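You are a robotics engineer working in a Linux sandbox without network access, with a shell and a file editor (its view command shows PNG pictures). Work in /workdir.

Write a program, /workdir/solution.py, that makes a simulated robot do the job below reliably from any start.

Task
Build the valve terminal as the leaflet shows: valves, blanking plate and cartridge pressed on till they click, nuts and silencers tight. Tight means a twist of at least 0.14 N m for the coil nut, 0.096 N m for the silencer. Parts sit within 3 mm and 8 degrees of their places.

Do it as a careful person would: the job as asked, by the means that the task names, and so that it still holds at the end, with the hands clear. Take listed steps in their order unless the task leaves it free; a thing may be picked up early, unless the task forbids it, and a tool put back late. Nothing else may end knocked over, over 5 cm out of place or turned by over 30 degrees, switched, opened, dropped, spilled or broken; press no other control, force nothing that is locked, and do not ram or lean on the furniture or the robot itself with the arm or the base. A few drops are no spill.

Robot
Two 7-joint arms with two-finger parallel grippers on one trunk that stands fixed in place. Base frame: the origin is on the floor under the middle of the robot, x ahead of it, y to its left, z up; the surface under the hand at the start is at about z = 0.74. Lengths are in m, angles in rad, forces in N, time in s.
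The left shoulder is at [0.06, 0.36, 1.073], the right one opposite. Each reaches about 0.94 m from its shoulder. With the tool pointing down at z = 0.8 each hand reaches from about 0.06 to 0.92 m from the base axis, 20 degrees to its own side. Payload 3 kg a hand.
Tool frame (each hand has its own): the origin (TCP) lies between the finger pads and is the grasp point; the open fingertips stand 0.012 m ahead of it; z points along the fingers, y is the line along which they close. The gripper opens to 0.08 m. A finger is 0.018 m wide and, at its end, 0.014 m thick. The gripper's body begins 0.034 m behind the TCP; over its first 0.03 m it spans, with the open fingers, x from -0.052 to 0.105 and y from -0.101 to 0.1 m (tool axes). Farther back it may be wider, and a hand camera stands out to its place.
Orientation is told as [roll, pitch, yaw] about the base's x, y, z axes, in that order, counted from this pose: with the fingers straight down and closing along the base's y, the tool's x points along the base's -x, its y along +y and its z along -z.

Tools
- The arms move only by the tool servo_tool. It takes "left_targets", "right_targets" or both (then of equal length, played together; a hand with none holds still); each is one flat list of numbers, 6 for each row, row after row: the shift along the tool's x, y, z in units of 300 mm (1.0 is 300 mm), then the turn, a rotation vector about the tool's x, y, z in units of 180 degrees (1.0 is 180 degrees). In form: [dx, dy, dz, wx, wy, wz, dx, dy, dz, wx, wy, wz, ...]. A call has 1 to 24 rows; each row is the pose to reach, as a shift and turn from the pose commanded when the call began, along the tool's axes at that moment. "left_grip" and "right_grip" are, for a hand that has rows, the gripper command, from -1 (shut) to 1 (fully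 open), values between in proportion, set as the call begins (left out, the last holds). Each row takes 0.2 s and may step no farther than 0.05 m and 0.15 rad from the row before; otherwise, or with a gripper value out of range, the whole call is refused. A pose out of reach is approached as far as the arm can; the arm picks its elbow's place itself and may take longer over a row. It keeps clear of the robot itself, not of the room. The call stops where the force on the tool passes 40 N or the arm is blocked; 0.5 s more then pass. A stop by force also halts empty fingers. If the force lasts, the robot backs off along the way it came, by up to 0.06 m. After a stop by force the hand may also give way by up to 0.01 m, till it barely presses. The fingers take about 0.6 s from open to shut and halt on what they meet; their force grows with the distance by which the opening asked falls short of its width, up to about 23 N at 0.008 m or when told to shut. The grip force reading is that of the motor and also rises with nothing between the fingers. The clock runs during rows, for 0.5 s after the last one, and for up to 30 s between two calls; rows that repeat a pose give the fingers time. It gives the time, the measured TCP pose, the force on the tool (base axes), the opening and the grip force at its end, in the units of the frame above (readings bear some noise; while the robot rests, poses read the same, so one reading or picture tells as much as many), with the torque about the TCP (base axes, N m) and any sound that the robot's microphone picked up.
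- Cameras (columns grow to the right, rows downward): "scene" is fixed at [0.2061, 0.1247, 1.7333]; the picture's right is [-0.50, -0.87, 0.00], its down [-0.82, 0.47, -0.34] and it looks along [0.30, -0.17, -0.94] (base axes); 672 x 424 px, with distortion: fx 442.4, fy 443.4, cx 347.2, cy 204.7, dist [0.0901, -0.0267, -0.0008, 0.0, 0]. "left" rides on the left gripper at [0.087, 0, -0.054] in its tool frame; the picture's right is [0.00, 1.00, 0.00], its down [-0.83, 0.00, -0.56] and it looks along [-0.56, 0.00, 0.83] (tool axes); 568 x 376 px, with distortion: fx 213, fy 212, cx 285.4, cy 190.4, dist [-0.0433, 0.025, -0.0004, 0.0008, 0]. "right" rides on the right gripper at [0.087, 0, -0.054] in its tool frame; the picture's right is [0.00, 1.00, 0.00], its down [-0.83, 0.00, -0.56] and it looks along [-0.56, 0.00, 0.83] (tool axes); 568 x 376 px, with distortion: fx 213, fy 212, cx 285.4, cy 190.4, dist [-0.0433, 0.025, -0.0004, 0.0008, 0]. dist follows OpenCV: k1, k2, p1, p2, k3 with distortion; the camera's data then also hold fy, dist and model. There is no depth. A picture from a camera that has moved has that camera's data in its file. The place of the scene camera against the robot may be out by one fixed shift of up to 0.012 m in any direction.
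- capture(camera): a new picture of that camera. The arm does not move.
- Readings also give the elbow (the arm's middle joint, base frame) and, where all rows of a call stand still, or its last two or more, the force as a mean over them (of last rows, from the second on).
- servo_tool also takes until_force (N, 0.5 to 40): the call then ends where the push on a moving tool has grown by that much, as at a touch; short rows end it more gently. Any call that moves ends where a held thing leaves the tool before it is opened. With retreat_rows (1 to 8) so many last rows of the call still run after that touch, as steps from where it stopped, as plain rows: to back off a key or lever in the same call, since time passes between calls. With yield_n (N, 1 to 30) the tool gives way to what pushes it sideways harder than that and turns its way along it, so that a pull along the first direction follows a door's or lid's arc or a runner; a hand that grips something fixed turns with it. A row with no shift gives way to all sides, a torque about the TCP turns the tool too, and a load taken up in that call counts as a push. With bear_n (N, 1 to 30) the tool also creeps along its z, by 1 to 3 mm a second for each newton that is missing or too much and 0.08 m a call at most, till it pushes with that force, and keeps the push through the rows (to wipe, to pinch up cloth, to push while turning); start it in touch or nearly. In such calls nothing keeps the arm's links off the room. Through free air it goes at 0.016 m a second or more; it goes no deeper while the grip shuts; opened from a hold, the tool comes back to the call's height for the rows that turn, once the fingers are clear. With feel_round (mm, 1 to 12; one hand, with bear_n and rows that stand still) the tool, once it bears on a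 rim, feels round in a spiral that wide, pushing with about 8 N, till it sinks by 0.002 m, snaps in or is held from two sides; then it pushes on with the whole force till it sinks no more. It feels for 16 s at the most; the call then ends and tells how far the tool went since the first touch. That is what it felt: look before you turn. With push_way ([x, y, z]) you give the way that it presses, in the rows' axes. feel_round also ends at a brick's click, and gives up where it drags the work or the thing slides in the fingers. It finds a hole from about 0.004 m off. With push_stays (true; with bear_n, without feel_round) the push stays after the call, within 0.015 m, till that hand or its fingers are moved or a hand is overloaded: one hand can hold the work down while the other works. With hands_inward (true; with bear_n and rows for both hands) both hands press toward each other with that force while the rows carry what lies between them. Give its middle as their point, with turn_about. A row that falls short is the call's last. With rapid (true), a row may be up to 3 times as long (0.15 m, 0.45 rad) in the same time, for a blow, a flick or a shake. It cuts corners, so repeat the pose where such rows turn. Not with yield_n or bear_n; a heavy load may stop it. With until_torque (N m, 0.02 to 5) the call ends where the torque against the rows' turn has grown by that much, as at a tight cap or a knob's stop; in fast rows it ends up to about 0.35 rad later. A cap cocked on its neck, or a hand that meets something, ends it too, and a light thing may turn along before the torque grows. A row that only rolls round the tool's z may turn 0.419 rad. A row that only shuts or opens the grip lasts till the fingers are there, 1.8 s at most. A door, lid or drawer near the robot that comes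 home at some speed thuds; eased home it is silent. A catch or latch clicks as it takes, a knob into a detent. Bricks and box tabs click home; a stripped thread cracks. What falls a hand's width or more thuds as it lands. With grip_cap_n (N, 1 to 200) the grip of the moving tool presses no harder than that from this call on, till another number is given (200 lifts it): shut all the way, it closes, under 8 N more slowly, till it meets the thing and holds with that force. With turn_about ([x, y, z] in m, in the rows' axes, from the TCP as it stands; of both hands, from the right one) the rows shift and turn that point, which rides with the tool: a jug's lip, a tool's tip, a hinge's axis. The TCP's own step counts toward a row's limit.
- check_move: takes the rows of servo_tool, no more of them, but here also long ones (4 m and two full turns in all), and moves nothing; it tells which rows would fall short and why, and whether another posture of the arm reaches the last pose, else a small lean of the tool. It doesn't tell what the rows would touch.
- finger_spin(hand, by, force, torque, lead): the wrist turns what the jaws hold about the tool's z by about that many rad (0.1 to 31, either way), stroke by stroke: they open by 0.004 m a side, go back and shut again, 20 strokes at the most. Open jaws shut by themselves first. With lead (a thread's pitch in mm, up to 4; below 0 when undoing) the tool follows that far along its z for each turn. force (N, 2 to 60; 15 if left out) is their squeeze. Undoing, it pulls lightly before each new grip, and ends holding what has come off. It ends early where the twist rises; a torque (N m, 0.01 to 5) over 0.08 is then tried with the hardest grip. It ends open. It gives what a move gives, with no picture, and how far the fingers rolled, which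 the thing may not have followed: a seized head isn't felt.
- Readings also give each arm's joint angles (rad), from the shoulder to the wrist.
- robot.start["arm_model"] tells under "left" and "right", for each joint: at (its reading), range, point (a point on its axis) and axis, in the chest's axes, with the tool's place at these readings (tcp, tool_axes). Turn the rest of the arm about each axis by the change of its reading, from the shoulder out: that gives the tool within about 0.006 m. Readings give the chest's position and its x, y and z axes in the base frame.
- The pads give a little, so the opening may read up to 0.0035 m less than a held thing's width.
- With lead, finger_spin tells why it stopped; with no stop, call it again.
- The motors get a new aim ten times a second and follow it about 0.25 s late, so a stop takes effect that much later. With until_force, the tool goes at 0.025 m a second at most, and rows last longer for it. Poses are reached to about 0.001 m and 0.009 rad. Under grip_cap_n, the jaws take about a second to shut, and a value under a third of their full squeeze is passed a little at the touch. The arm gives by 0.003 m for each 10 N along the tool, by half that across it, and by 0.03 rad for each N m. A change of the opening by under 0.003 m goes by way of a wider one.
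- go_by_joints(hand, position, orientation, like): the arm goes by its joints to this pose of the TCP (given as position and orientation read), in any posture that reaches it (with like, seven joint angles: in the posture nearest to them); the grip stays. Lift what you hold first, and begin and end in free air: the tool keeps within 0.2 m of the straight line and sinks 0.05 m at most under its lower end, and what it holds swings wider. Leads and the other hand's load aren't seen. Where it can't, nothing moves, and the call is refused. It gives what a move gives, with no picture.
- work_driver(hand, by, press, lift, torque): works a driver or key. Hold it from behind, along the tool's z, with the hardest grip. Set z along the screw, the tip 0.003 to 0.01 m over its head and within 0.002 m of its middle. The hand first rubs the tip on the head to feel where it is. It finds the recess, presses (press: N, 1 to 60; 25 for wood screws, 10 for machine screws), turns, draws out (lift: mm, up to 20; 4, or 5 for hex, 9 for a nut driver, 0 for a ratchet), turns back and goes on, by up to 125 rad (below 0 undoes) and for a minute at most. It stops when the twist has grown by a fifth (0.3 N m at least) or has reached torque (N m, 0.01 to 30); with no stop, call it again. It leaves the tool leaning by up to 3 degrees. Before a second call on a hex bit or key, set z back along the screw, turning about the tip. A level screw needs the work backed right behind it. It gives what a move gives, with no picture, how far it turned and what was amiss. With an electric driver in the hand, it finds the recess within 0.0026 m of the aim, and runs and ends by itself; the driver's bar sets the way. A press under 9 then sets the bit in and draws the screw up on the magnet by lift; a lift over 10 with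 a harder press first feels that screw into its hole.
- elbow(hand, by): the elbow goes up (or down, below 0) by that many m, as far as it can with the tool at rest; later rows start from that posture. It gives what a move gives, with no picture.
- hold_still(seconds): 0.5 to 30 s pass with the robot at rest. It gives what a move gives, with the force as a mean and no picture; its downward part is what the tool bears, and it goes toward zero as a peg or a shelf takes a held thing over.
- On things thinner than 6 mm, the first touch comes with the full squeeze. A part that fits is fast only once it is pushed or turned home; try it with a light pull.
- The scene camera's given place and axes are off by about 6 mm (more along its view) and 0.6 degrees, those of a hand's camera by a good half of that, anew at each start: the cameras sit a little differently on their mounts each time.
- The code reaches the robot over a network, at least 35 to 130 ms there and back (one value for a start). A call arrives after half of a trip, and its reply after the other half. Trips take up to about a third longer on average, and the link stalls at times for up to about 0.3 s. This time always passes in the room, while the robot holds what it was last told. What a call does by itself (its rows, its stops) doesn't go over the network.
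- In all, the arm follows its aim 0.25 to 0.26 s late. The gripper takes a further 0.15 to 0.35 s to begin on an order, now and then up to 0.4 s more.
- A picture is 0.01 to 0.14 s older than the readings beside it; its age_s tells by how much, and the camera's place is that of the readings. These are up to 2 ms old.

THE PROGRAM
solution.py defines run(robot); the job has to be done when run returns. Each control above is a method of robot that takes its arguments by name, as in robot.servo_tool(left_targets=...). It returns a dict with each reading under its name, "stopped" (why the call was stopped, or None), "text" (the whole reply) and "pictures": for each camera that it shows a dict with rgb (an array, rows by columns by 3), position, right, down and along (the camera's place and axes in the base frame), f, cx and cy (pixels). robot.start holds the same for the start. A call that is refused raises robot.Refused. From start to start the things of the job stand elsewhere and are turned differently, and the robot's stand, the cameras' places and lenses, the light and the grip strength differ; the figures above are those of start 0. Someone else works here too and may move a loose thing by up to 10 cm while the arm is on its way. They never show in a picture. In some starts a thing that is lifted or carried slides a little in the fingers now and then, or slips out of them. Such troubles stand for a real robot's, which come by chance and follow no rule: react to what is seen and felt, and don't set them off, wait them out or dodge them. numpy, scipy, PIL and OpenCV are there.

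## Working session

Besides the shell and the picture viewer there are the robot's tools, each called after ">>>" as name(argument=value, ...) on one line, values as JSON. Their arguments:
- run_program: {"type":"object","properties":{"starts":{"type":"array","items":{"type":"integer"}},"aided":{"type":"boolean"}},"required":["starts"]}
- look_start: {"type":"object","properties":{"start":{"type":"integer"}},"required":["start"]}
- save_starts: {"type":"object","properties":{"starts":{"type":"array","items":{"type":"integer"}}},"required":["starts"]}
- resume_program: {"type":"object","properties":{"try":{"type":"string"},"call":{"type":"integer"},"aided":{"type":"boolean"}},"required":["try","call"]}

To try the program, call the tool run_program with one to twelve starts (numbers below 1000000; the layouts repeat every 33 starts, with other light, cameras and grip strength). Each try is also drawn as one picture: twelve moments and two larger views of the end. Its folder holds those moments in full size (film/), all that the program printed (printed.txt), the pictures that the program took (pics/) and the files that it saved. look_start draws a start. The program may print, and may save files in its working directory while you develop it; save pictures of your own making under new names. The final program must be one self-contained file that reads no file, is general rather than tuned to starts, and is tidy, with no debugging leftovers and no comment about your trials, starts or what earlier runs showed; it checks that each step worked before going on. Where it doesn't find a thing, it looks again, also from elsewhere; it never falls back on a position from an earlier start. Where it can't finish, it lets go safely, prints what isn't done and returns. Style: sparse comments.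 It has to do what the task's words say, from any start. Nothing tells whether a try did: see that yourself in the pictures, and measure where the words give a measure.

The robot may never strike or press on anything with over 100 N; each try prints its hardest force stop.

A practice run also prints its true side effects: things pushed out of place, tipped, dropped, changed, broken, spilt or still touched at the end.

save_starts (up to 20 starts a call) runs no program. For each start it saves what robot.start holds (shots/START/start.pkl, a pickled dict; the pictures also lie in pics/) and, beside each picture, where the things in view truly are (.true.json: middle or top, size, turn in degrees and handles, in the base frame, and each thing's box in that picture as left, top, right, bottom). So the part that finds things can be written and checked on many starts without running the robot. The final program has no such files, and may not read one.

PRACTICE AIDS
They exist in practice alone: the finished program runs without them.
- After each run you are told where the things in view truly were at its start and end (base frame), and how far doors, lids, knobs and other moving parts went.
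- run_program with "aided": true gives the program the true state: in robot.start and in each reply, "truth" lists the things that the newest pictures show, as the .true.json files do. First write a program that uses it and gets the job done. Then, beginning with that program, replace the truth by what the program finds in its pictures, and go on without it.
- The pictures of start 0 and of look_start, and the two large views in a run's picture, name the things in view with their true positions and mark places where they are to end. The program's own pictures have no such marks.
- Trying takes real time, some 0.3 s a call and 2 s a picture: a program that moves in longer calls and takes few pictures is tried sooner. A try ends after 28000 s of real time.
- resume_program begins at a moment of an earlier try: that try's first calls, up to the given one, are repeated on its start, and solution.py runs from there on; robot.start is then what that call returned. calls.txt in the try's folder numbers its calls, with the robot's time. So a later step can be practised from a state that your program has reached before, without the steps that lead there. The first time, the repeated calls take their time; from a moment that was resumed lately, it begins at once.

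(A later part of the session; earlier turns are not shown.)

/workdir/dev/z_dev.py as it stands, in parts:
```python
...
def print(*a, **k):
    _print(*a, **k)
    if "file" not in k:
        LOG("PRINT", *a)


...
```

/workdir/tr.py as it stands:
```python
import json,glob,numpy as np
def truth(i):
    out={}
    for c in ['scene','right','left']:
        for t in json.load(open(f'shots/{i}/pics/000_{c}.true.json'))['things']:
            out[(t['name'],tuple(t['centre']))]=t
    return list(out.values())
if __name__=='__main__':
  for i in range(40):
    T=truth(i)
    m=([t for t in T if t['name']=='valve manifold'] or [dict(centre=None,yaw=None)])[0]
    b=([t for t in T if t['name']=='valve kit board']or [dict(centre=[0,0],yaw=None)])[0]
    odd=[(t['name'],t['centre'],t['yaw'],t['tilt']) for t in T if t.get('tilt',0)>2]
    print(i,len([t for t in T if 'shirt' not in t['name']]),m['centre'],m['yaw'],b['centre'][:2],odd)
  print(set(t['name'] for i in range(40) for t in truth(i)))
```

```bash
cd /workdir; cat src/g_plan.py src/h_bench.py
```

```text
# ---------------------------------------------------------------- planning

SPARE = 9 * MM
TALLEST = 66 * MM


def cloud(solids, step):
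    shape = Shape(solids, 0.7 * step)
    return np.float32(np.vstack([shape.corners, shape.edge[:, 0], shape.skin(step)[0]]))


PALM = np.vstack([cloud(HOUSING, 11 * MM), cloud([WRIST], 35 * MM)])
FINGER = cloud(JAW, 7 * MM)
KNUCKLES = np.vstack([solid.corners for solid in HOUSING + [WRIST]])


def fingers(*openings):
    return np.float32(np.vstack(jaws(FINGER, *openings)))


def lean_of(tools):
    return np.pi - tilt_of(tools)


def upward(tools):
    """The steepest way up along which the fingers leave a part without touching it."""
    closing = tools[..., :3, 1]
    return unit(Z - closing * closing[..., 2:])


# The point between the pads, how far it lies ahead of the TCP, the width there, the yaws of the hand, and a cost.
# Holds that cost 2 or more only serve to move a part.
ANYHOW, ACROSS, LENGTHWISE, ASKEW, ENDWISE = range(0, 360, 15), (0, 180), (90, 270), (-18, 18, 162, 198), None
HOLDS = {
    **dict.fromkeys(VALVES, [((6, 0, 46), 0, 9, ANYHOW, 0), ((6, 0, 51), 4, 9, ANYHOW, 0.4)]),
    PLATE: [((0, 0, 11), 7, 43.4, LENGTHWISE, 0), ((0, 0, 10), 6, 25.4, ACROSS, 0.2), ((0, 0, 10), 6, 32.5, ASKEW, 3),
            ((0, 0, 7.8), 4, 15.6, ENDWISE, 2)],
    COIL: [((0, 0, 22), 6, 25.2, ACROSS, 0), ((0, 0, 26), 8, 25.2, ACROSS, 0.4), ((0, 0, 15), 3, 25.2, ACROSS, 0.5),
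           ((7, 0, 18), 7, 45.2, LENGTHWISE, 1), ((0, 0, 25), 7, 32.3, ASKEW, 3), ((0, 0, 15.8), 3, 31.6, ENDWISE, 2)],
    NUT: [((0, 0, 6.5), 8, 21.2, ANYHOW, 0), ((0, 0, 8.5), 8, 21.2, ANYHOW, 0.5), ((0, 0, 6), 6, 12, ENDWISE, 2)],
    CARTRIDGE: [((0, 0, 25), 8, 15.6, ANYHOW, 0), ((0, 0, 18), 6, 15.6, ANYHOW, 0.3), ((0, 0, 15.3), 7, 30.6, ENDWISE, 2)],
    SILENCER: [((0, 0, 29), 7, 14.6, ANYHOW, 0), ((0, 0, 16), 7, 18.6, ANYHOW, 0.3), ((0, 0, 18.2), 6, 36.5, ENDWISE, 2)],
}
TEETER = {**dict.fromkeys(VALVES, 16), PLATE: 28, COIL: 20, NUT: 28, CARTRIDGE: 8, SILENCER: 8}


@functools.cache
def grips(kind):
    """Tool poses in the part's frame that touch it with the pads alone: poses, widths, costs, which are makeshift."""
    if kind in VALVES[1:]:
        return grips(VALVES[0])
    rows, palm = [], PALM[norm(PALM, axis=1) < 65 * MM]
    for point, depth, width, yaws, cost in HOLDS[kind]:
        yaw, pitch = (a.ravel() * DEG for a in np.meshgrid(yaws or ACROSS, np.arange(-24, 24) * 7.5))
        axes = attitude(yaw, pitch) if yaws else rot(90 * DEG * X) @ attitude(yaw, pitch)
        for seat, extra in (((0, 0, depth), 0), ((0, 0, 9), 0.6), ((4.5, 0, 8), 1), ((-4.5, 0, 8), 1)):
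            tools = frame(np.array(point) * MM, axes) @ frame(-np.array(seat) * MM)
            hand = np.vstack([palm, fingers((width + 5) * MM)])[::2]
            gaps = np.array([kind.shape.gap(apply(tool, hand)).min() for tool in tools])
            if kind is SILENCER and width < 15:
                # A finger's corner on the wider knurl would shoot the part out of the grip.
                gaps[kind.shape.solids[0].gap(apply(tools, fingers(width * MM))).min(-1) < 0.6 * MM] = 0
            rows += [(tool, width * MM, cost + extra, extra > 0 or cost >= 2) for tool in tools[gaps > MM]]
    return [np.array(column) for column in zip(*rows)]


class Room:
    """The heights that the hand has to clear: the kit, and a funnel for what stands round the board, wider with daring."""

    def __init__(self, parts, daring=0):
        self.relief = Relief(parts)
        x, y = (corner + np.arange(n) * MM for corner, n in zip(Relief.CORNER, self.relief.map.shape[::-1]))
        back, side = x - 0.155 - 0.015 * daring, abs(y)[:, None] - 0.323
        behind = np.where(back > 0, np.minimum(1.9 * back, 0.27), -1)
        beside = np.where((side > 0) & (x > -0.205), 0.053 + (2 * (side - 0.02 * daring)).clip(0, 0.1), -1)
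        self.maps = [np.maximum(self.relief.map, np.float32(np.maximum(behind, beside)))]
        for size in (5, 7, 11):
            self.maps.append(cv2.dilate(self.maps[-1], cv2.getStructuringElement(cv2.MORPH_ELLIPSE, (size, size))))

    def crowding(self, tools, width):
        """A cost for how near things come to the hand, open or shut on that width; inf where they touch it."""
        points = np.vstack([fingers(width, width + SPARE), PALM])
        palm = points[:, 2] < -33 * MM
        costs = np.zeros(len(tools))
        for i in range(0, len(tools), 200):
            P = apply(np.float32(tools[i:i + 200]), points)
            cells = self.relief.cell(P)
            for heights, extra, cost in zip(self.maps[1:], (1, 2.5, 5), (np.inf, 1.2, 0.4)):
                costs[i:i + 200][(P[..., 2] - lookup(heights, cells) < (1.4 + extra * palm) * MM).any(-1)] += cost
        return costs

    def ceilings(self, tools, points, unseen=TALLEST):
        """The heights of the TCP at which these points of the hand pass well over everything, and over unseen things that high."""
        P = apply(np.float32(tools), np.float32(points))
        ground = np.maximum(lookup(self.maps[-1], self.relief.cell(P)), unseen)
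        return tools[:, 2, 3] + (ground + 10 * MM - P[..., 2]).max(-1)


def strain(arm, tools):
    """A cost for holding the tool at these poses and rising from them; inf where the arm can't."""
    if not len(tools):
        return np.zeros(0)
    q, fine = arm.solve(np.concatenate([tools, shifted(tools, 0.06 * Z)]))
    q, fine, P = q[:len(tools)], fine.reshape(2, -1).all(0), apply(tools, KNUCKLES)
    for other in arm.rig.arms.values():
        fine &= norm((P - apply(inv(arm.rig.board), other.shoulder))[..., :2], axis=-1).min(-1) > 0.13
        if other is not arm:
            fine &= norm((P - other.berth[:3, 3])[..., :2], axis=-1).min(-1) > 0.17
    radius = arm.polar(arm.rig.board @ tools)[:, 0]
    bent_back = (-q[:, 5] * np.cos(q[:, 4]) ** 3).clip(0)
    return np.where(fine, (radius / 0.85) ** 4 + (lean_of(tools) / (50 * DEG)) ** 2 + 8 * bent_back, np.inf)


class Plan:
    """A part, how an arm takes it and where it puts it; then is the cost of fitting it from there, if it is only put down."""

    def __init__(self, cost, arm, part, grip, width, goal):
        self.cost, self.arm, self.part, self.grip, self.width, self.goal = cost, arm, part, grip, width, goal
        self.then = None


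def crowding(room, tools, widths):
    costs = np.zeros(len(tools))
    for width in np.unique(widths):
        costs[widths == width] = room.crowding(tools[widths == width], width)
    return costs


def takings(part, room, arms, pitch=np.pi):
    """For each arm, the grips by which it can take the part: their poses, widths and costs, cheapest first."""
    poses, widths, costs, makeshift = grips(part.kind)
    tools = part.pose @ poses
    tips = apply(tools, np.array([(x, y, 12) for x in (-9, 9) for y in (-1, 1)]) * MM)
    keep = (lean_of(poses) <= pitch) & (lean_of(tools) < 66 * DEG) & (abs(tools[:, 2, 1]) < 0.7)
    keep &= (tips[..., 2] > room.relief.height(tips)).all(-1) & (~makeshift | (pitch > 30 * DEG))
    poses, widths, tools = poses[keep], widths[keep], tools[keep]
    costs = costs[keep] + 3 * tools[:, 2, 1] ** 2 + crowding(room, tools, widths)
    for failure in part.failures:
        costs += 4 * np.exp(-norm(difference(tools, failure)[:, 3:], axis=1) ** 2 / 0.3)
    slanted = np.isfinite(costs) & (abs(tools[:, 2, 1]) > 0.05)
    costs[slanted] += np.where(np.isinf(crowding(room, shifted(tools[slanted], 0.02 * upward(tools[slanted])), widths[slanted])), np.inf, 0)
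    keep = np.isfinite(costs)
    for arm in arms:
        total = costs[keep] + strain(arm, tools[keep])
        order = np.argsort(total)[:np.isfinite(total).sum()]
        if len(order):
            yield arm, poses[keep][order], widths[keep][order], total[order]


def plan_fit(part, goal, room, arms):
    """The best way to take an upright part straight to its place, or None."""
    if tilt_of(part.pose) > 3 * DEG:
        return None
    plans = []
    for arm, poses, widths, costs in takings(part, room, arms, 23 * DEG):
        goals = np.tile(goal, (len(poses), 1, 1))
        if part.kind.round:
            yaws = np.arctan2(-poses[:, 0, 1], poses[:, 1, 1])
            alike = np.unique(np.round(np.c_[poses[:, 2], widths], 4) + 0.0, axis=0, return_index=True)[1]
            i, spin = (a.ravel() for a in np.meshgrid(alike, np.array(ANYHOW) * DEG))
            poses, widths, costs, goals = poses[i], widths[i], costs[i], goal @ frame(R=rot((spin - yaws[i])[:, None] * Z))
        tools = goals @ poses
        costs = costs + crowding(room, tools, widths) + 4 * lean_of(poses)
        keep = np.isfinite(costs)
        costs[keep] += strain(arm, tools[keep])
        rolls = [arm.polar(arm.rig.board @ T)[:, 5] for T in (part.pose @ poses, tools)]
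        costs += 0.04 * abs(rolls[1] - rolls[0]) + 0.3 * rolls[1] * (part.kind is NUT) + 0.3 * (arm is not arms[0])
        k = costs.argmin()
        plans.append(Plan(costs[k], arm, part, poses[k], widths[k], goals[k]))
    return min((plan for plan in plans if np.isfinite(plan.cost)), key=lambda plan: plan.cost, default=None)


def clearings(room, near, shun=(), count=10):
    """Free places on the board, spread out, and their costs: they lie near some points and away from others."""
    bare = np.uint8(abs(room.relief.map) < MM / 2)
    xs, ys = np.arange(BOARD_X[0] + 35, -75, 10) * MM, np.arange(BOARD_Y[0] + 40, BOARD_Y[1] - 39, 10) * MM
    spots = np.stack(np.broadcast_arrays(xs[:, None], ys, 0), -1).reshape(-1, 3)
    free = lookup(cv2.distanceTransform(bare, cv2.DIST_L2, 3), room.relief.cell(spots)) * MM
    costs = 40 * (0.06 - free).clip(0) + 300 * (0.03 - free).clip(0) + sum(2 * norm(spots - p, axis=1) for p in near)
    costs += sum(60 * (0.16 - norm(spots - p, axis=1)).clip(0) for p in shun)
    chosen = []
    for k in np.argsort(costs):
        if len(chosen) < count and free[k] > 0.022 and (norm(spots[chosen] - spots[k], axis=1) > 0.05).all():
            chosen.append(k)
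    return spots[chosen], costs[chosen]


def plan_rests(part, places, room, arms):
    """Ways to take a part and stand it on one of the places (or at least lay it there), best first."""
    kind, (spots, spot_costs), plans = part.kind, places, []
    leans = np.r_[np.array([0, 0.5, -0.5, 1, -1]) * TEETER[kind], 90, -90, 0] * DEG
    lying = abs(tilt_of(part.pose) - 90 * DEG) < 25 * DEG
    for arm, poses, widths, costs in takings(part, room, arms):
        alike = np.unique(np.round(np.c_[poses[:, 2], widths, poses[:, 0, 1] * (not kind.round)], 4) + 0.0, axis=0, return_index=True)[1]
        i, k = (a.ravel() for a in np.meshgrid(alike, range(len(leans))))
        rests = frame(R=rot(poses[i, :3, 1] * leans[k, None]))
        rests[k == 7, :3, :3] = part.pose[:3, :3]
        rests[:, 2, 3] = -apply(rests, kind.shape.corners)[..., 2].min(-1)
        tools = rests @ poses[i]
        total = costs[i] + np.array([0, 0.7, 0.7, 1.8, 1.8, 13, 13, 12.5 if lying else np.inf])[k] + (lean_of(tools) / (50 * DEG)) ** 2
        total[(abs(poses[i, 2, 1]) > 0.5) & (k != 7)] = np.inf
        total[apply(tools, np.vstack([KNUCKLES, FINGER]))[..., 2].min(-1) < 2.6 * MM] = np.inf
        best = np.argsort(total)[:min(8, np.isfinite(total).sum())]
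        n, s, yaw = (a.ravel() for a in np.meshgrid(best, range(len(spots)), np.arange(0, 360, 30) * DEG))
        goals = frame(spots[s], rot(yaw[:, None] * Z)) @ frame(-apply(rests[n], kind.core[None])[:, 0] * [1, 1, 0]) @ rests[n]
        tools = goals @ poses[i[n]]
        total = total[n] + spot_costs[s] + crowding(room, tools, widths[i[n]]) + 0.3 * (arm is not arms[0])
        keep = np.isfinite(total)
        total[keep] += strain(arm, tools[keep]) + 0.1 * norm(rotvec(goals[keep, :3, :3]), axis=1) * (not kind.round)
        plans += [Plan(total[m], arm, part, poses[i[n[m]]], widths[i[n[m]]], goals[m]) for m in np.flatnonzero(np.isfinite(total))]
    return sorted(plans, key=lambda plan: plan.cost)


def at_rest(kind, pose):
    """Where a part that is let go at this pose comes to rest."""
    if tilt_of(pose) > 45 * DEG:
        return pose
    corners = apply(pose, kind.shape.corners)
    pivot = kind.shape.corners[corners[:, 2] < corners[:, 2].min() + 0.3 * MM].mean(0)
    return nudge(pose, np.r_[0, 0, 0, swing(pose[:3, 2], Z)], pivot)


def twirl(tool, axis, angles):
    """The tool turned clockwise round the upright line through axis."""
    return frame(axis, rot(-np.asarray(angles)[..., None] * Z)) @ frame(-axis) @ tool


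def plan_stroke(axis, width, room, arms):
    """The arm, first tool pose and angle of the best stroke for turning a part that is held at the point axis."""
    step, best = 0.1, (0.0, None, None, 0.0)
    angles = np.arange(-25, 26) * step
    for pitch in (0, 8, -8, 14, -14, 21, -21):
        for arm in arms:
            tool = frame(axis, attitude(0, pitch * DEG)) @ frame(-8 * MM * Z) @ frame(-abs(pitch) * 0.1 * MM * Z)
            roll = arm.polar(arm.rig.board @ frame(axis, attitude(0)))[5]
            tools = twirl(tool, axis, arm.sense * arm.range[6].mean() - roll + angles)
            fine = (room.crowding(tools, width) < 1) & np.isfinite(strain(arm, tools))
            ends = np.flatnonzero(np.diff(np.r_[0, fine, 0])).reshape(-1, 2)
            for first, last in ends:
                angle = (last - 1 - first) * step
                pace = angle / (3.5 + angle * (3 if pitch else 1) + 0.05 * abs(pitch)) * (1 if arm is arms[0] else 0.8)
                if pace > best[0]:
                    best = pace, arm, tools[first], angle
        if best[3] > 2.5:
            break
    return best[1:]


# ---------------------------------------------------------------- looking and moving

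class Bench:
    """Knows where the parts are, and moves the hands among them."""

    # Targets on a hand's own half of the board, and the yaws to see them from.
    TOUR = ((-170, 170, 180), (-40, 230, 90), (40, 150, 0), (-130, 150, 0), (-40, 80, -90))

    def __init__(self, robot):
        self.rig, self.rng = Rig(robot), np.random.default_rng(0)
        self.arms = list(self.rig.arms.values())
        self.loose, self.gone, self.fitted, self.load, self.daring = [], [], [], None, 0
        views = [self.unpack(picture, name) for name, picture in robot.start["pictures"].items()]
        self.calibration = Calibration(find_board(views))
        for view in views:
            if view.name in SIDE:
                self.calibration.add(view)
        self.rig.board = self.calibration.board()

    def room(self, *absent):
        return Room([part for part in self.loose + self.fitted if part not in absent], self.daring)

    def carried(self, arm):
        """The part in the hand, where it now is."""
        return [Part(self.load.kind, arm.pose @ self.load.pose)] if self.load else []

    def jaws(self, name, tool):
        return [apply(tool, P) for solid in JAW for P in jaws(solid.corners, self.rig.arms[name].width)]

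    def unpack(self, picture, name):
        view = View(picture, name)
        return view.without(self.jaws(name, view.pose @ inv(CAMERA)), 6 * MM) if name in SIDE else view

    def look(self, arm):
        """A picture of the hand camera, placed by the board's lines; it also corrects the hand's own pose."""
        picture = self.rig.call("capture", camera=arm.name)["pictures"][arm.name]
        things = self.loose + self.fitted + self.carried(arm)
        lines = self.unpack(picture, arm.name).without([body for part in things for body in part.bodies])
        self.calibration.add(lines)
        self.calibration.place(lines)
        self.rig.board = self.calibration.board()
        arm.bias = lines.pose @ inv(self.calibration.expected(arm.name, lines.given, self.calibration.state))
        view = View(picture, arm.name)
        view.pose, view.measured, view.information = lines.pose, lines.measured, lines.information
        return view.without(self.jaws(arm.name, arm.pose), 2.5 * MM)

    def play(self, arm, poses, opening=None, **options):
        """Runs through the poses; returns why the hand was stopped, if it was."""
        stopped = arm.play(poses, opening, **options)["stopped"] or ""
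        if self.load and (arm.width < self.load.width - 4 * MM or "left the tool" in stopped):
            name, self.load = self.load.kind.name, None
            raise Mishap(f"the {name} slipped out of the fingers")
        return stopped

    def use(self, arm):
        """Makes this the working arm, afresh from its berth if it is cramped; the other one gets out of the way."""
        for other in self.arms:
            if (other.astray or other.swivel > 1.5) if other is arm else other.miss(other.berth) > 0.05:
                self.park(other)
        self.arms.sort(key=lambda other: other is not arm)

    def park(self, arm):
        """Takes the empty hand to its berth. An arm that is caught at a joint's end swings up whole, then goes by its joints."""
        try:
            self.travel(arm, arm.berth)
        except Mishap:
            shoulder = apply(inv(self.rig.board), arm.shoulder)
            turns = np.arange(8)[:, None] * 0.05 * unit(np.cross(arm.pose[:3, 3] - shoulder, Z))
            arc = frame(shoulder, rot(turns)) @ frame(-shoulder) @ arm.pose
            self.play(arm, arc[:1 + np.sum(arc[:, 2, 3] < 0.28)], until_force=8)
        LOG("berth", arm.name, arm.read("joint angles"), arm.pose[:3, 3])
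        if (arm.astray or arm.swivel > 0.3) and arm.pose[2, 3] > 0.25:
            arm.unwind()
            LOG("unwound", arm.read("joint angles"), arm.miss(arm.berth) * 1000)
        if arm.astray:
            raise Mishap(f"the {arm.name} hand did not get to its berth")

    def follow(self, arm, poses, opening=None, **options):
        """Runs through the poses, and sees that the hand gets to the last."""
        goal = poses[-1]
        stopped = self.play(arm, poses + [goal], opening, **options)
        if not stopped and arm.miss(goal) > 6 * MM:
            stopped = self.play(arm, list(arm.path(arm.pose, goal)) + [goal], **options)
        arm.astray = bool(stopped) or arm.miss(goal) > 10 * MM
        if arm.astray:
            LOG("astray", arm.miss(goal) * 1000, arm.read("joint angles"), arm.read("position"), self.rig.readings["text"][:300])
            raise Mishap(f"the {arm.name} hand did not get through")

    def travel(self, arm, goal, opening=None):
        """Takes the empty hand over everything to the goal, or to the lowest safe pose above it."""
        room, start = self.room(), arm.pose
        points = np.vstack([PALM, fingers(arm.width, opening or arm.width)])
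        goal = shifted(goal, max(0, room.ceilings(goal[None], points)[0] - goal[2, 3]) * Z)
        way = np.concatenate([[start], arm.path(start, goal, 0.045, 0.28)])
        way[:, 2, 3] = way[:, 2, 3].clip(room.ceilings(np.concatenate([[start], arm.path(start, goal, 0.01, 0.06)]), points).max())
        rise = straight(start, way[0], 0.04)
        if rise and opening is not None:
            self.play(arm, rise + rise[-1:], rapid=True)
            rise = straight(arm.pose, way[0], 0.04)
        self.follow(arm, rise + rise[-1:] + list(way[1:]) + [way[-1]] + straight(way[-1], goal, 0.04), opening, rapid=True)

    def carry(self, arm, goal):
        """Takes the load to above the goal: slowly, and low, most of all near the table's edge, so that it would not fall far."""
        points = np.vstack([PALM, fingers(arm.width), apply(self.load.pose, self.load.kind.marks)])
        way = np.concatenate([[arm.pose], arm.path(arm.pose, goal @ inv(self.load.pose), 0.01, 0.06)])
        tallest = max(kind.size for kind, n in STOCK.items() if sum(part.kind is kind for part in self.fitted) < n)
        heights = self.room().ceilings(way, points, np.minimum(tallest, way[:, :1, 3] + 0.17))
        heights[0] = max(heights[0], way[0, 2, 3])
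        k = np.arange(len(way))
        way[:, 2, 3] = (heights - 0.01 * (abs(k - k[:, None]) - 2).clip(0)).max(1)
        rise, sink = straight(arm.pose, way[0], 0.02), straight(way[-1], shifted(way[-1], (heights[-1] - way[-1, 2, 3]) * Z), 0.02)
        self.follow(arm, rise + [way[0]] + list(way[1:-1][1::2]) + [way[-1]] + sink)

    def feel(self, arm, goal, force=5):
        """Moves straight toward the goal; True if the hand touched something on the way."""
        return bool(self.play(arm, straight(arm.pose, goal, 4.5 * MM) or [goal], until_force=force))

    def trim(self, arm, goal, point, slack=0.3 * MM):
        """Corrects the hand till this point of it is upright over where it belongs."""
        for _ in range(4):
            miss = difference(goal, arm.pose, point)
            if norm(miss[:2]) < slack and abs(miss[2]) < MM and norm(miss[3:]) < 0.012:
                break
            if self.play(arm, [goal] * 2, until_force=6):
                break

    def snapshot(self, arm, target, yaw, distance, slant=10):
        """A view of the target from the nearest stance that the arm can take, or None."""
        turns, slants = (a.ravel() for a in np.meshgrid([0, 25, -25, 50, -50, 90, -90], [10, 22, 35, 48]))
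        tools = np.array([arm.gaze(target, distance, *angles) for angles in zip(yaw + turns * DEG, slants * DEG)])
        costs = abs(turns) / 60 + abs(slants - slant) / 25 + 0.1 * strain(arm, tools)
        if np.isfinite(costs.min()):
            self.use(arm)
            self.travel(arm, tools[costs.argmin()], 0.08)
            return self.look(arm)

    def tour(self, jitter):
        views = []
        for arm in list(self.arms):
            stops = [(np.array([x, arm.side * y, 0]) * MM, -arm.side * yaw * DEG) for x, y, yaw in self.TOUR]
            stops = [(p + self.rng.normal(0, 0.03, 3) * [1, 1, 0] * jitter, yaw + self.rng.normal(0, 0.6) * jitter) for p, yaw in stops]
            rolls = [arm.polar(self.rig.board @ T)[5] for T in [arm.pose] + [frame(p, attitude(yaw)) for p, yaw in stops]]
            order = np.argsort(rolls[1:])[::1 if rolls[0] < np.mean(rolls[1:]) else -1]
            views += [self.snapshot(arm, *stops[k], 0.23) for k in order]
        return views

    def close_ups(self, spot):
        """Views of a spot from above and, to tell which end of a part is up, from two sides."""
        yaw = self.rng.uniform(-0.5, 0.5)
        near, far = sorted(self.arms, key=lambda arm: -arm.side * spot[1] - 0.1 * (arm is self.arms[0]))
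        stances = [(spot, yaw + turn, 0.25, slant) for turn, slant in ((-1.1, 35), (0, 10), (1.1, 35))]
        return [self.snapshot(near, *stance) or self.snapshot(far, *stance) for stance in stances]

    def missing(self):
        counts = {kind: n - sum(part.kind is kind for part in self.loose + self.fitted) for kind, n in STOCK.items()}
        return {kind: n for kind, n in counts.items() if n > 0}

    def take_stock(self, views):
        """Forgets the parts that the views show to be gone, and looks in them for the missing ones."""
        views = [view for view in views if view]
        for view in views:
            self.calibration.place(view)
        for part in list(self.loose):
            sights = [self.sight_of(part, view) for view in sorted(views, key=lambda view: norm(view.eye - part.centre))[:2]]
            if shows(sights, part) and quality(sights, part.kind, part.pose) < 0.2:
                self.forget(part)
        known = self.loose + self.fitted
        for part in find_parts([Sight(view, known) for view in views], self.missing(), known, self.rng):
            self.loose.append(part)
            for old in self.gone:
                if old.kind is part.kind and part.kind.apart(old.pose, part.pose) < 4 * MM:
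                    part.doubts, part.failures = old.doubts, old.failures

    def forget(self, part):
        self.loose.remove(part)
        self.gone.append(part)

    def search(self, kind, spot=None):
        """Looks till no part is missing; if need be, till none of this kind is."""
        if spot is not None:
            self.take_stock(self.close_ups(spot))
        for jitter in range(4):
            if self.missing() and (jitter < 2 or kind in self.missing()):
                self.take_stock(self.tour(min(jitter, 1)))

    def sight_of(self, part, view):
        """The view without the parts that may hide this one."""
        nearer = [other for other in self.loose + self.fitted if norm(other.centre - view.eye) < norm(part.centre - view.eye)]
        return Sight(view.without([body for other in nearer for body in other.bodies]))


def straight(start, goal, step):
    d = difference(goal, start)
    n = int(np.ceil(max(norm(d[:3]) - MM, 0) / step))
    return [nudge(start, d * (i + 1) / n) for i in range(n)]


def shows(sights, part):
    """Whether a good share of the part would be seen."""
    return likeness(sights, part.kind, part.pose[None], True)[1, 0] > 0.1 * part.kind.fine[2].sum()
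```

```bash
cd /workdir; cat src/i_skills.py; cat dev/t_job.py
```

```text
# ---------------------------------------------------------------- handling

class Load:
    """A part in the fingers, with its pose in the tool frame."""

    def __init__(self, kind, pose, width):
        self.kind, self.pose, self.width = kind, pose, width


class Thread:
    """Turns to the seat and the twist asked for; the pitch, then heights over the foot and widths to spin and to tighten at."""

    def __init__(self, turns, torque, *sizes):
        self.turns, self.torque = turns, torque
        self.pitch, self.level, self.width, self.knurl, self.knurl_width = np.array(sizes) * MM


THREADS = {NUT: Thread(6, 0.14, 1.25, 9.5, 21.2, 8.5, 21.2), SILENCER: Thread(3, 0.096, 1, 28, 15, 18.5, 18.6)}


def rings(*radii):
    return [np.zeros(3)] + [rot(2 * np.pi * k / n * Z) @ -X * radius for radius, n in radii for k in range(n)]


class Hands(Bench):
    """Takes parts, puts them down, and fits them."""

    SEARCH = rings((1.0 * MM, 5), (2.0 * MM, 7))
    turns = 0.0

    def confirm(self, arm, part, room):
        """Checks on the part from above it; False if it turned out to lie otherwise than was thought."""
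        sight = self.sight_of(part, self.look(arm))
        if part.doubts > 1 or not shows([sight], part):
            return True
        pose = settle([sight.view], part.kind, part.pose, room.relief) if tilt_of(part.pose) < DEG else part.pose
        if quality([sight], part.kind, pose) > 0.45 and part.kind.apart(pose, part.pose) < 2.5 * MM:
            turn = difference(pose, part.pose)[3:] * (not part.kind.round)
            part.pose = nudge(part.pose, np.r_[difference(pose, part.pose, part.kind.core)[:3], turn], part.kind.core)
            return True
        LOG("doubt", part.kind.name, quality([sight], part.kind, pose), part.kind.apart(pose, part.pose) * 1000)
        part.doubts += 1
        self.forget(part)
        self.search(part.kind, part.centre)
        return False

    def take(self, plan):
        """Picks the part up; False if the plan has to be made anew."""
        arm, part = plan.arm, plan.part
        pick = part.pose @ plan.grip
        slant = 0.03 * upward(pick) * (abs(pick[2, 1]) > 0.05)
        part.failures.append(pick)
        self.use(arm)
        self.travel(arm, shifted(pick, slant), plan.width + SPARE)
        if not self.confirm(arm, part, self.room(part)):
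            part.failures.pop()
            return False
        pick = part.pose @ plan.grip
        self.forget(part)
        for goal in (shifted(pick, slant if slant.any() else 0.025 * Z), pick):
            if self.feel(arm, goal) and norm(arm.pose[:3, 3] - pick[:3, 3]) > 3 * MM:
                raise Mishap(f"something is in the way to the {part.kind.name}")
        if arm.miss(pick) > 2 * MM:
            self.feel(arm, pick)
        arm.grip(0)
        LOG("grip", plan.width * 1000, arm.width * 1000, float(arm.read("finger_force")), arm.force)
        if not 0.7 * plan.width < arm.width < plan.width + 4.5 * MM:
            arm.grip(plan.width + SPARE)
            raise Mishap(f"the fingers missed the {part.kind.name}")
        self.gone.remove(part)
        nominal = inv(plan.grip)
        off = difference(inv(arm.pose) @ part.pose, nominal, plan.grip[:3, 3])
        self.load = Load(part.kind, nudge(nominal, off * [1, 0, 1, 0, 1, 0], plan.grip[:3, 3]), arm.width)
        if slant.any():
            self.play(arm, straight(arm.pose, shifted(arm.pose, slant), 0.01))
        return True

    def inspect_load(self, arm):
        """Measures how the part sits in the fingers; it may have slid up or down."""
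        view, kind = self.look(arm), self.load.kind
        start, pivot = arm.pose @ self.load.pose, inv(self.load.pose)[:3, 3]
        prior = spread([0.3 * MM, 0.3 * MM, 1.5 * MM], [0.004, 0.004, 0.1 if kind in VALVES else 0.005])
        slides = np.arange(-4, 9) * 1.5 * MM
        poses, _, found = map(np.array, zip(*(align([view], kind.outline, shifted(start, -slide * Z), prior, (3, 2, 1.5), pivot)
                                              for slide in slides)))
        total, area = Sight(view).likeness(kind, poses, True)
        moved = abs(difference(poses, start, pivot)[:, 2])
        k = np.argmax(found + 0.3 * total / (area + 1e-6) / kind.clarity - 6 * moved - 0.04 * (moved > 2 * MM))
        LOG("load", kind.name, found[k], total[k] / (area[k] + 1e-6) / kind.clarity, difference(poses[k], start, pivot) * 1000,
            TRUTH(self.rig.board @ poses[k], kind))
        if found[k] > 0.25:
            self.load.pose = inv(arm.pose) @ poses[k]

    def let_go(self, arm):
        width, self.load = self.load.width, None
        arm.grip(width + SPARE)

    def put_down(self, plan):
        arm, kind = plan.arm, plan.part.kind
        self.carry(arm, plan.goal)
        level = (plan.goal @ inv(self.load.pose))[2, 3]
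        self.inspect_load(arm)
        goal = plan.goal @ inv(self.load.pose)
        goal[2, 3] = min(goal[2, 3], level) - 4 * MM
        self.feel(arm, goal, 3)
        pose = arm.pose @ self.load.pose
        height = apply(pose, kind.shape.corners)[:, 2].min()
        LOG("down", height * 1000)
        if DEG < tilt_of(plan.goal) < 9 * DEG:
            # A slim part might topple: its foot stays put while the fingers draw its top back.
            self.play(arm, [shifted(arm.pose, 0.7 * difference(at_rest(kind, plan.goal), plan.goal, plan.grip[:3, 3])[:3])] * 2)
        self.let_go(arm)
        if height > 8 * MM:
            raise Mishap(f"the {kind.name} came down on something")
        self.loose.append(Part(kind, at_rest(kind, shifted(pose, -height * Z))))

    def height(self, arm, goal):
        """How far the load is above the goal."""
        return (arm.pose @ self.load.pose)[2, 3] - goal[2, 3]

    def touches(self, arm, goal, lead):
        """Sets the load down on the goal, then on spots round it, and yields its height; astray, that is lead."""
        self.carry(arm, goal)
        self.inspect_load(arm)
        for offset in self.SEARCH:
            hover = shifted(goal, offset + (lead + 3.5 * MM) * Z) @ inv(self.load.pose)
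            rise = hover[2, 3] - arm.pose[2, 3]
            if rise > 0 or offset.any():
                above, beside = shifted(arm.pose, max(rise, 0) * Z), shifted(hover, max(-rise, 0) * Z)
                self.play(arm, [*straight(arm.pose, above, 0.03), *arm.path(above, beside), beside])
            if rise <= 0:
                self.feel(arm, hover)
            self.trim(arm, hover, self.load.pose[:3, 3])
            LOG("hover", offset * 1000, ((arm.pose @ self.load.pose)[:3, 3] - goal[:3, 3]) * 1000)
            self.feel(arm, shifted(arm.pose, -(lead + 7.5 * MM) * Z), 4)
            LOG("touch", ((arm.pose @ self.load.pose)[:3, 3] - goal[:3, 3]) * 1000, arm.force)
            if self.height(arm, goal) > 3 * MM:
                self.inspect_load(arm)
            yield self.height(arm, goal)
        raise Mishap(f"the {self.load.kind.name} did not go on")

    def sink(self, arm, goal):
        """Feels round with the load till it slides down to the goal; True if it got there."""
        for _ in range(3):
            if self.height(arm, goal) > 3 * MM:
                stopped = self.play(arm, [arm.pose] * 2, bear_n=5, feel_round=2, push_way=(-arm.pose[2, :3]).tolist())
                LOG("sink", ((arm.pose @ self.load.pose)[:3, 3] - goal[:3, 3]) * 1000, arm.force, stopped)
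        return self.height(arm, goal) <= 3 * MM

    def press(self, arm, force):
        """Pushes down till a catch takes or the force is reached, and steers against any sideways load."""
        start, catches, pushed = arm.pose, self.rig.catches, np.zeros(3)
        inward = unit((apply(inv(self.rig.board), arm.shoulder) - start[:3, 3]) * [1, 1, 0])
        sideways = np.zeros(3)
        for _ in range(12):
            step = (0.25 * inward - Z) * 2 * MM + 0.1 * MM * sideways
            stopped = self.play(arm, [shifted(arm.pose, step)] * 3)
            pushed, sideways = (pushed + step) * (not stopped), arm.force * [1, 1, 0]
            LOG("press", arm.force, (arm.pose[:3, 3] - start[:3, 3]) * 1000, self.rig.catches)
            if stopped or self.rig.catches > catches or arm.force[2] > force - 3 or start[2, 3] - arm.pose[2, 3] > 8 * MM:
                break
        if pushed.any():
            self.play(arm, [shifted(arm.pose, arm.pose[:3, 3] - start[:3, 3] - pushed)] * 2)

    def holds_fast(self, arm):
        """Pulls lightly at the load."""
        start = arm.pose
        for _ in range(7):
            self.play(arm, [shifted(arm.pose, MM * Z)] * 4)
            LOG("pull", arm.force, (arm.pose[:3, 3] - start[:3, 3]) * 1000)
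            if arm.force[2] < -1.2 or arm.pose[2, 3] - start[2, 3] > 3 * MM:
                break
        return arm.force[2] < -1.2

    def prod(self, part, force):
        """Presses on the top of a fitted part with the shut fingertips; returns how much too high they met it."""
        top = apply(part.pose, np.r_[HOLDS[part.kind][0][0][0] * MM, 0, part.kind.shape.corners[:, 2].max()])
        yaws, pitches = (a.ravel() * DEG for a in np.meshgrid(ANYHOW, (0, 8, -8, 15, -15, 22)))
        tools = frame(top + 9 * MM * abs(np.sin(pitches))[:, None] * Z, attitude(yaws, pitches)) @ frame(-12 * MM * Z)
        costs = self.room().crowding(shifted(tools, 2 * MM * Z), 0) + 5 * abs(pitches)
        for arm in self.arms:
            rolls = arm.polar(self.rig.board @ np.concatenate([[arm.pose], tools]))[:, 5]
            total = costs + strain(arm, tools) + 0.1 * abs(rolls[1:] - rolls[0])
            if np.isfinite(total.min()):
                break
        else:
            raise Mishap(f"no room to press on the {part.kind.name}")
        tool = tools[total.argmin()]
        self.use(arm)
        self.travel(arm, tool, 0.0)
        self.feel(arm, shifted(tool, -3 * MM * Z), 4)
        height = arm.pose[2, 3] - tool[2, 3]
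        if force:
            self.press(arm, force)
        LOG("prod", part.kind.name, height * 1000, (arm.pose[2, 3] - tool[2, 3]) * 1000, lean_of(tool) / DEG, self.rig.catches)
        return min(height, arm.pose[2, 3] - tool[2, 3])

    def roll(self, arm, axis, angle, sink=0.0, **options):
        """Grips and turns clockwise round the upright axis; returns whether a torque stopped it, and how far it got."""
        start, upright = arm.pose, lean_of(arm.pose) < 3 * DEG
        n = int(np.ceil(angle / (0.4 if upright else 0.14)))
        shares = np.arange(n + 1) / n
        if upright:
            rows = start @ frame(sink * shares[:, None] * Z, rot(angle * shares[:, None] * Z))
        else:
            rows = shifted(twirl(start, axis, angle * shares), -sink * shares[:, None] * Z)
        stopped = self.play(arm, rows, 0.0, **options, **({"yield_n": 2} if upright and sink else {}))
        before, after = arm.polar(self.rig.board @ np.array([start, arm.pose]))[:, 5]
        LOG("roll", after - before, stopped[-60:-50], arm.pose[:3, 3] * 1000, arm.width * 1000, arm.force, arm.read("ft_torque")[2], self.rig.catches, YAW(arm))
        return "torque" in stopped, after - before

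    def stroke(self, arm, axis, angle):
        return self.roll(arm, axis, angle, (0.3 + 0.17 * angle) * MM, until_torque=0.1)

    def regrip(self, arm, tool, width, room):
        """Opens and goes to the start of a stroke."""
        start, axis = arm.pose, tool[:3, 3] + 8 * MM * tool[:3, 2]
        beside = norm(start[:3, 3] - tool[:3, 3]) < 0.015 and abs(tool[2, 0] - start[2, 0]) < 3 * DEG and arm.swivel < 1.5
        if beside:
            before, after = arm.polar(self.rig.board @ np.array([start, tool]))[:, 5]
            n = int(np.ceil(abs(after - before) / (0.4 if lean_of(tool) < 3 * DEG else 0.14) + 0.01))
            way = twirl(tool, axis, (before - after) * np.linspace(1, 0, n + 1))
            beside = np.isfinite(room.crowding(way, width)).all()
        if beside:
            arm.grip(width + SPARE)
            self.play(arm, list(way) + [tool], rapid=True)
        else:
            arm.grip(max(arm.width, width + SPARE))
            self.use(arm)
            self.travel(arm, tool, width + SPARE)
            if self.feel(arm, tool) and arm.miss(tool) > 3 * MM:
                raise Mishap("something is in the way of the fingers")

    def start_thread(self, arm, goal):
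        """Turns the load onto its thread."""
        thread, room = THREADS[self.load.kind], self.room()
        axis = goal[:3, 3] + thread.level * Z
        for height in self.touches(arm, shifted(goal, thread.turns * thread.pitch * Z), 4 * MM):
            if height < 3.5 * MM:
                way = twirl(arm.pose, axis, np.arange(1, 50) * 0.1)
                rolls = arm.polar(self.rig.board @ way)[:, 5] - arm.sense * arm.range[6].mean()
                free = (room.crowding(way, self.load.width) < 1) & np.isfinite(strain(arm, way)) & (rolls < 2.5)
                self.turns = self.stroke(arm, axis, 0.1 * max(1, np.argmin(np.r_[free, False])))[1] / (2 * np.pi)
                if self.holds_fast(arm):
                    return self.let_go(arm)

    def strokes(self, part, level, width):
        """Brings the open fingers to the part again and again; yields the arm, the axis and the angle it can turn by."""
        axis, room = part.pose[:3, 3] + level * Z, self.room(part)
        arm, tool, angle = plan_stroke(axis, width, room, self.arms)
        if angle < 0.3:
            raise Mishap(f"no room to turn the {part.kind.name}")
        while True:
            self.regrip(arm, tool, width, room)
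            self.trim(arm, tool, 8 * MM * Z, (0.3 if part.kind is NUT else 0.6) * MM)
            yield arm, axis, angle

    def tighten(self, part, thread):
        """Turns on in small steps; True once the part has withstood more than the twist asked for."""
        twists = []
        for arm, axis, angle in self.strokes(part, thread.knurl, thread.knurl_width):
            if twists and angle > 1.6:
                # In a weak grip the pads slip; run briskly over the knurl, they still drive the part on.
                self.roll(arm, axis, angle - 1.3)
            for _ in range(int(min(angle, 1.3) / 0.09)):
                # Plain rows, because the hand's recoil from a torque stop would loosen the thread again.
                self.roll(arm, axis, 0.09)
                twists = sorted(twists + [arm.read("ft_torque")[2]])
                tight = len(twists) > 6 and twists[-3] > thread.torque * np.interp(len(twists), (20, 42), (1.55, 1.04))
                if tight or len(twists) > 55:
                    LOG("tight", tight, len(twists), np.array(twists[-5:]))
                    arm.grip(thread.knurl_width + SPARE)
                    return tight

    def screw(self, part):
        """Runs a part that is on its thread down to the seat, and tightens it."""
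        thread = THREADS[part.kind]
        self.turns = min(self.turns, thread.turns - 1)
        for arm, axis, angle in self.strokes(part, thread.level, thread.width):
            resisted, gained = self.stroke(arm, axis, angle)
            if arm.width < 0.7 * thread.width:
                self.fitted.remove(part)
                raise Mishap(f"the {part.kind.name} came off")
            self.turns += max(gained, 0.5) / (2 * np.pi)
            if self.turns > thread.turns + (-0.3 if resisted else 0.7):
                break
        LOG("screwed", self.turns)
        arm.grip(thread.width + SPARE)
        if not self.tighten(part, thread):
            raise Mishap(f"the {part.kind.name} is not tight yet")
__name__='x'
exec(open('dev/t_plan.py').read())
def LOG(*a): pass
def fake(i):
    rig,loose=layout(i);j=Job.__new__(Job);j.rig=rig;j.arms=list(rig.arms.values());j.loose=loose;j.fitted=[];j.load=None;j.daring=0;return j
if len(sys.argv)>1:
  for i in eval(sys.argv[1]):
    j=fake(i);t=time.time();out=[]
    for step in LEAFLET:
        if not any(p.kind is step.kind for p in j.loose): j.fitted.append(step);continue
        for n in range(9):
            try: plan=j.next_plan(step);fits=plan.then is None
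            except Mishap: plan=None
            if j.daring: out.append('D%d'%j.daring)
            if plan is None:
                p=[p for p in j.loose if p.kind is step.kind][0];out.append('FAIL:%s%s y%d t%d'%(step.kind.name,(p.centre*1000).round(),np.arctan2(p.pose[1,0],p.pose[0,0])/DEG,tilt_of(p.pose)/DEG));j.loose.remove(p);break
            j.arms.sort(key=lambda a:a is not plan.arm);j.loose.remove(plan.part)
            nm=plan.part.kind.name.replace('coil nut','nut')[:3]
            if fits:
                if plan.cost>4: out.append('%s!%.1f/%d'%(nm,plan.cost,lean_of(plan.grip)/DEG))
                break
            out.append('%s[%d>%d c%.1f]'%(nm,tilt_of(plan.part.pose)/DEG,tilt_of(plan.goal)/DEG,plan.cost));j.loose.append(Part(plan.part.kind,at_rest(plan.part.kind,plan.goal)))
        else: out.append('LOOP')
        j.fitted.append(step)
    print(i,'%.0fs'%(time.time()-t),' '.join(out),flush=True)
```

```bash
cd /workdir; cp tmp/final_v2.py solution.py; cat dev/t_plan.py | head -50; ls runs | tail -40; ls dev; ls shots | tr '\n' ' '
```

```text
exec(open('dev/load.py').read())
from tr import truth
STEPS=([(k,frame(np.array([22,y,38])*MM)) for k,y in zip(VALVES+[PLATE],STATIONS)]+[(COIL,frame(np.array([28,y,62])*MM)) for y in STATIONS[:3]]
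 +[(NUT,frame(np.array([28,y,94])*MM)) for y in STATIONS[:3]]+[(CARTRIDGE,frame(np.array([-33,0,31])*MM))]+[(SILENCER,frame(np.array([-33,y,31])*MM)) for y in (62,-62)])
class R: pass
def layout(i):
    r=R();r.start=pickle.load(open(f'shots/{i}/start.pkl','rb'));rig=Rig(r);M=man[i];rig.board=frame([M[0],M[1],0.748])
    things=truth(i)+(truth(i+33) if i+33<40 else []);parts=[];rel=Relief()
    if i in SETS: things=pickle.load(open(f'data/{i}.pkl','rb'))['things']
    for k,c,yaw,tilt in truth_parts(dict(things=things,M=M)):
        if any(norm(apply(p.pose,p.kind.shape.middle)-c)<0.01 for p in parts): continue
        kind=KINDS[k];T=truth_pose(k,c,yaw)
        if tilt>2:
            C=np.array([nudge(T,np.r_[0,0,0,tilt*DEG*np.cos(a),tilt*DEG*np.sin(a),0],kind.shape.middle) for a in (np.arange(72)*5*DEG if tilt<80 else yaw+np.arange(4)*90*DEG)])
            D=rel.drop(kind,C);T=D[np.abs(D[:,2,3]-C[:,2,3]).argmin()]
        else: T=rel.drop(kind,T)
        parts.append(Part(kind,T))
    return rig,parts
if __name__=='__main__':
  t=time.time()
  for k in STOCK: print(k.name,len(grips(k)[0]),'%.1f'%(time.time()-t))
  print(len(PALM),len(FINGER))
  for i in eval(sys.argv[1]):
    rig,loose=layout(i);arms=list(rig.arms.values());fitted=[];t=time.time();out=[]
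    for kind,goal in STEPS:
        c=[p for p in loose if p.kind is kind]
        if not c: fitted.append(Part(kind,goal));continue
        part=c[0];room=Room([p for p in loose+fitted if p is not part]);tag=''
        plan=plan_fit(part,goal,room,arms)
        if not plan:
            rests=plan_rests(part,goal[:3,3],room,arms)
            for n,r in enumerate(rests[:10]):
                plan=plan_fit(Part(kind,at_rest(kind,r.goal)),goal,room,arms)
                if plan: break
            tag='[%d°,%d rests%s]'%(tilt_of(part.pose)/DEG,len(rests),' #%d c%.1f lean%d'%(n,r.cost,tilt_of(r.goal)/DEG) if rests else ' '+str((part.centre*1000).round()))
        if plan: arms=[plan.arm]+[a for a in arms if a is not plan.arm]
        if tag or not plan or plan.cost>2.5: out.append(kind.name[:3]+tag+('FAIL' if not plan else '%s%.1f/%d'%(plan.arm.name[0],plan.cost,lean_of(plan.grip)/DEG)))
        if kind in (NUT,SILENCER):
            for z in ((100.5,) if kind is NUT else (58,49.5)):
                a,T,ang=plan_stroke(np.r_[goal[:2,3],z*MM],0.021 if kind is NUT else 0.0186,room,arms)
                if kind is SILENCER or ang<4: out.append('<%s %.1f %d>'%(a.name[0],ang,lean_of(T)/DEG+.5) if a else '<NONE>')
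        loose.remove(part);fitted.append(Part(kind,goal))
    print(i,man[i][:2],'%.0fs'%(time.time()-t),' '.join(out),flush=True)
031_start2036
031_start2037
031_start2038
031_start2039
031_start2040
031_start2041
031_start2042
031_start2043
031_start2044
031_start2045
032_start2035
032_start2037
032_start2041
033_start2013
033_start2014
033_start2015
033_start2016
033_start2017
033_start2018
033_start2019
033_start2020
033_start2021
033_start2022
033_start2023
034_start1048
034_start2016
034_start2037
034_start31
035_start1048
035_start2024
035_start2025
035_start2026
035_start2027
035_start2028
035_start2029
035_start2030
035_start2031
035_start2032
035_start2033
035_start2034
ba.py
ba2.py
build.sh
cache.py
chk.py
collect.py
ed.py
leaf.py
lib0.py
lib1.py
load.py
m37.npy
m70.npy
man.pkl
mos.py
ov.py
ov2.py
rep.py
replay.py
shapes0.py
short.sh
show.py
strip.py
t_bad.py
t_board.py
t_cal.py
t_coil.py
t_curve.py
t_dbg.py
t_dims.py
t_fake.py
t_find.py
t_flip.py
t_job.py
t_loads.py
t_lying.py
t_more.py
t_out.py
t_paint.py
t_park.py
t_parts.py
t_plan.py
t_post.py
t_slide.py
t_slip.py
t_stand.py
t_through.py
t_tight.py
t_total.py
t_touch.py
t_twist.py
t_yaw.py
t_yaw2.py
tracks.pkl
v0.py
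v_loads.py
z_dev.py
0 1 10 11 12 13 14 15 16 17 18 19 2 20 21 22 23 24 25 26 27 28 29 3 30 31 32 33 34 35 36 37 38 39 4 5 6 7 8 9 
```

View /workdir/start0/pics/000_scene.png

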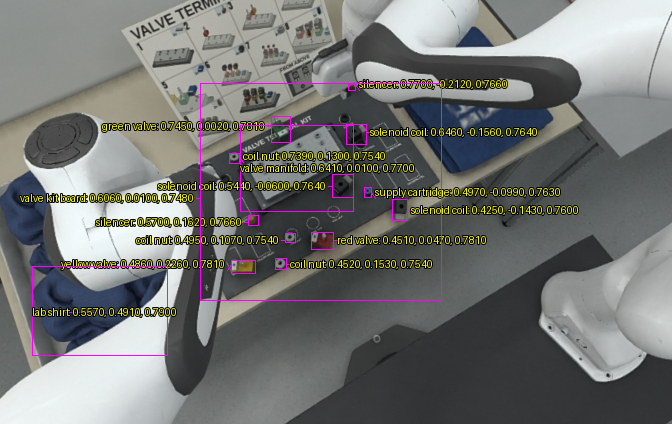

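```bash
cd /workdir; ls runs/032_start2035 runs/032_start2035/film; ls runs/032_start2035/pics | tail -12; for r in 032_start2035 035_start2030 035_start2032; do echo == $r; cat runs/$r/printed.txt | tail -8; done; cat shots/0/pics/*scene*.true.json | python3 -c "
import json,sys
d=json.load(sys.stdin)
for t in (d if isinstance(d,list) else d['things']):
    print({k:v for k,v in t.items() if k!='box'})
" | cut -c1-260
```

```text
runs/032_start2035:
calls.txt
film
film.png
log.txt
pics
printed.txt
replies.pkl
solution.py

runs/032_start2035/film:
00_0s.png
01_53s.png
02_80s.png
03_123s.png
04_179s.png
05_223s.png
06_317s.png
07_394s.png
08_546s.png
09_749s.png
10_831s.png
11_923s.png
608_right.json
608_right.png
611_left.json
611_left.png
613_left.json
613_left.png
615_left.json
615_left.png
617_left.json
617_left.png
619_left.json
619_left.png
== 032_start2035
Mishap: found no cartridge that the fingers can get at.
Mishap: found no cartridge that the fingers can get at.
Mishap: found no cartridge that the fingers can get at.
Mishap: found no cartridge that the fingers can get at.
Mishap: found no cartridge that the fingers can get at.
Mishap: found no cartridge that the fingers can get at.
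Not done: cartridge, silencer, silencer.
sim 923 s, cpu 52 s, 572 calls
== 035_start2030
Mishap: found no silencer that the fingers can get at.
Mishap: found no silencer that the fingers can get at.
Mishap: found no silencer that the fingers can get at.
Mishap: found no silencer that the fingers can get at.
Mishap: found no silencer that the fingers can get at.
Mishap: found no silencer that the fingers can get at.
Not done: silencer.
sim 1679 s, cpu 112 s, 1081 calls
== 035_start2032
Mishap: found no coil nut that the fingers can get at.
Mishap: found no coil nut that the fingers can get at.
Mishap: found no coil nut that the fingers can get at.
Mishap: found no coil nut that the fingers can get at.
Mishap: found no coil nut that the fingers can get at.
Mishap: found no coil nut that the fingers can get at.
Not done: coil nut, cartridge, silencer, silencer.
sim 874 s, cpu 69 s, 513 calls
{'name': 'solenoid coil', 'centre': [0.425, -0.143, 0.76], 'size': [0.026, 0.046, 0.032], 'yaw': 59.0, 'tilt': 15, 'foot_top_z': [0.738, 0.783]}
{'name': 'solenoid coil', 'centre': [0.544, -0.06, 0.764], 'size': [0.026, 0.046, 0.032], 'yaw': -165.0, 'tilt': 0, 'foot_top_z': [0.748, 0.78]}
{'name': 'solenoid coil', 'centre': [0.646, -0.156, 0.764], 'size': [0.026, 0.046, 0.032], 'yaw': -178.0, 'tilt': 0, 'foot_top_z': [0.748, 0.78]}
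{'name': 'red valve', 'centre': [0.451, 0.047, 0.781], 'size': [0.026, 0.044, 0.065], 'yaw': 138.0, 'tilt': 0, 'foot_top_z': [0.748, 0.813]}
{'name': 'yellow valve', 'centre': [0.486, 0.226, 0.781], 'size': [0.026, 0.044, 0.065], 'yaw': 150.0, 'tilt': 0, 'foot_top_z': [0.748, 0.813]}
{'name': 'green valve', 'centre': [0.745, 0.002, 0.781], 'size': [0.026, 0.044, 0.065], 'yaw': -89.0, 'tilt': 0, 'foot_top_z': [0.748, 0.813]}
{'name': 'coil nut', 'centre': [0.452, 0.153, 0.754], 'size': [0.022, 0.022, 0.012], 'yaw': -134.0, 'tilt': 0, 'foot_top_z': [0.748, 0.76]}
{'name': 'coil nut', 'centre': [0.495, 0.107, 0.754], 'size': [0.022, 0.022, 0.012], 'yaw': 41.0, 'tilt': 0, 'foot_top_z': [0.748, 0.76]}
{'name': 'coil nut', 'centre': [0.739, 0.13, 0.754], 'size': [0.022, 0.022, 0.012], 'yaw': -66.0, 'tilt': 0, 'foot_top_z': [0.748, 0.76]}
{'name': 'blanking plate', 'centre': [0.691, 0.297, 0.755], 'size': [0.026, 0.044, 0.017], 'yaw': -113.0, 'tilt': 19, 'foot_top_z': [0.74, 0.769]}
{'name': 'silencer', 'centre': [0.57, 0.162, 0.766], 'size': [0.019, 0.019, 0.037], 'yaw': 8.0, 'tilt': 0, 'foot_top_z': [0.748, 0.785]}
{'name': 'silencer', 'centre': [0.77, -0.212, 0.766], 'size': [0.019, 0.019, 0.037], 'yaw': 6.0, 'tilt': 0, 'foot_top_z': [0.748, 0.785]}
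{'name': 'supply cartridge', 'centre': [0.497, -0.099, 0.763], 'size': [0.016, 0.016, 0.031], 'yaw': 83.0, 'tilt': 0, 'foot_top_z': [0.748, 0.779]}
{'name': 'valve manifold', 'centre': [0.641, 0.01, 0.77], 'size': [0.244, 0.116, 0.045], 'yaw': -90.0, 'tilt': 0, 'foot_top_z': [0.748, 0.793]}
{'name': 'lab shirt', 'centre': [0.557, 0.491, 0.79], 'corners': [[0.477, 0.396, 0.749], [0.603, 0.374, 0.754], [0.644, 0.577, 0.812], [0.462, 0.593, 0.759]], 'top_z': 0.885}
{'name': 'valve kit board', 'centre': [0.606, 0.01, 0.748], 'size': [0.56, 0.33, 0.016], 'yaw': -90.0, 'tilt': 0, 'foot_top_z': [0.74, 0.756]}
```

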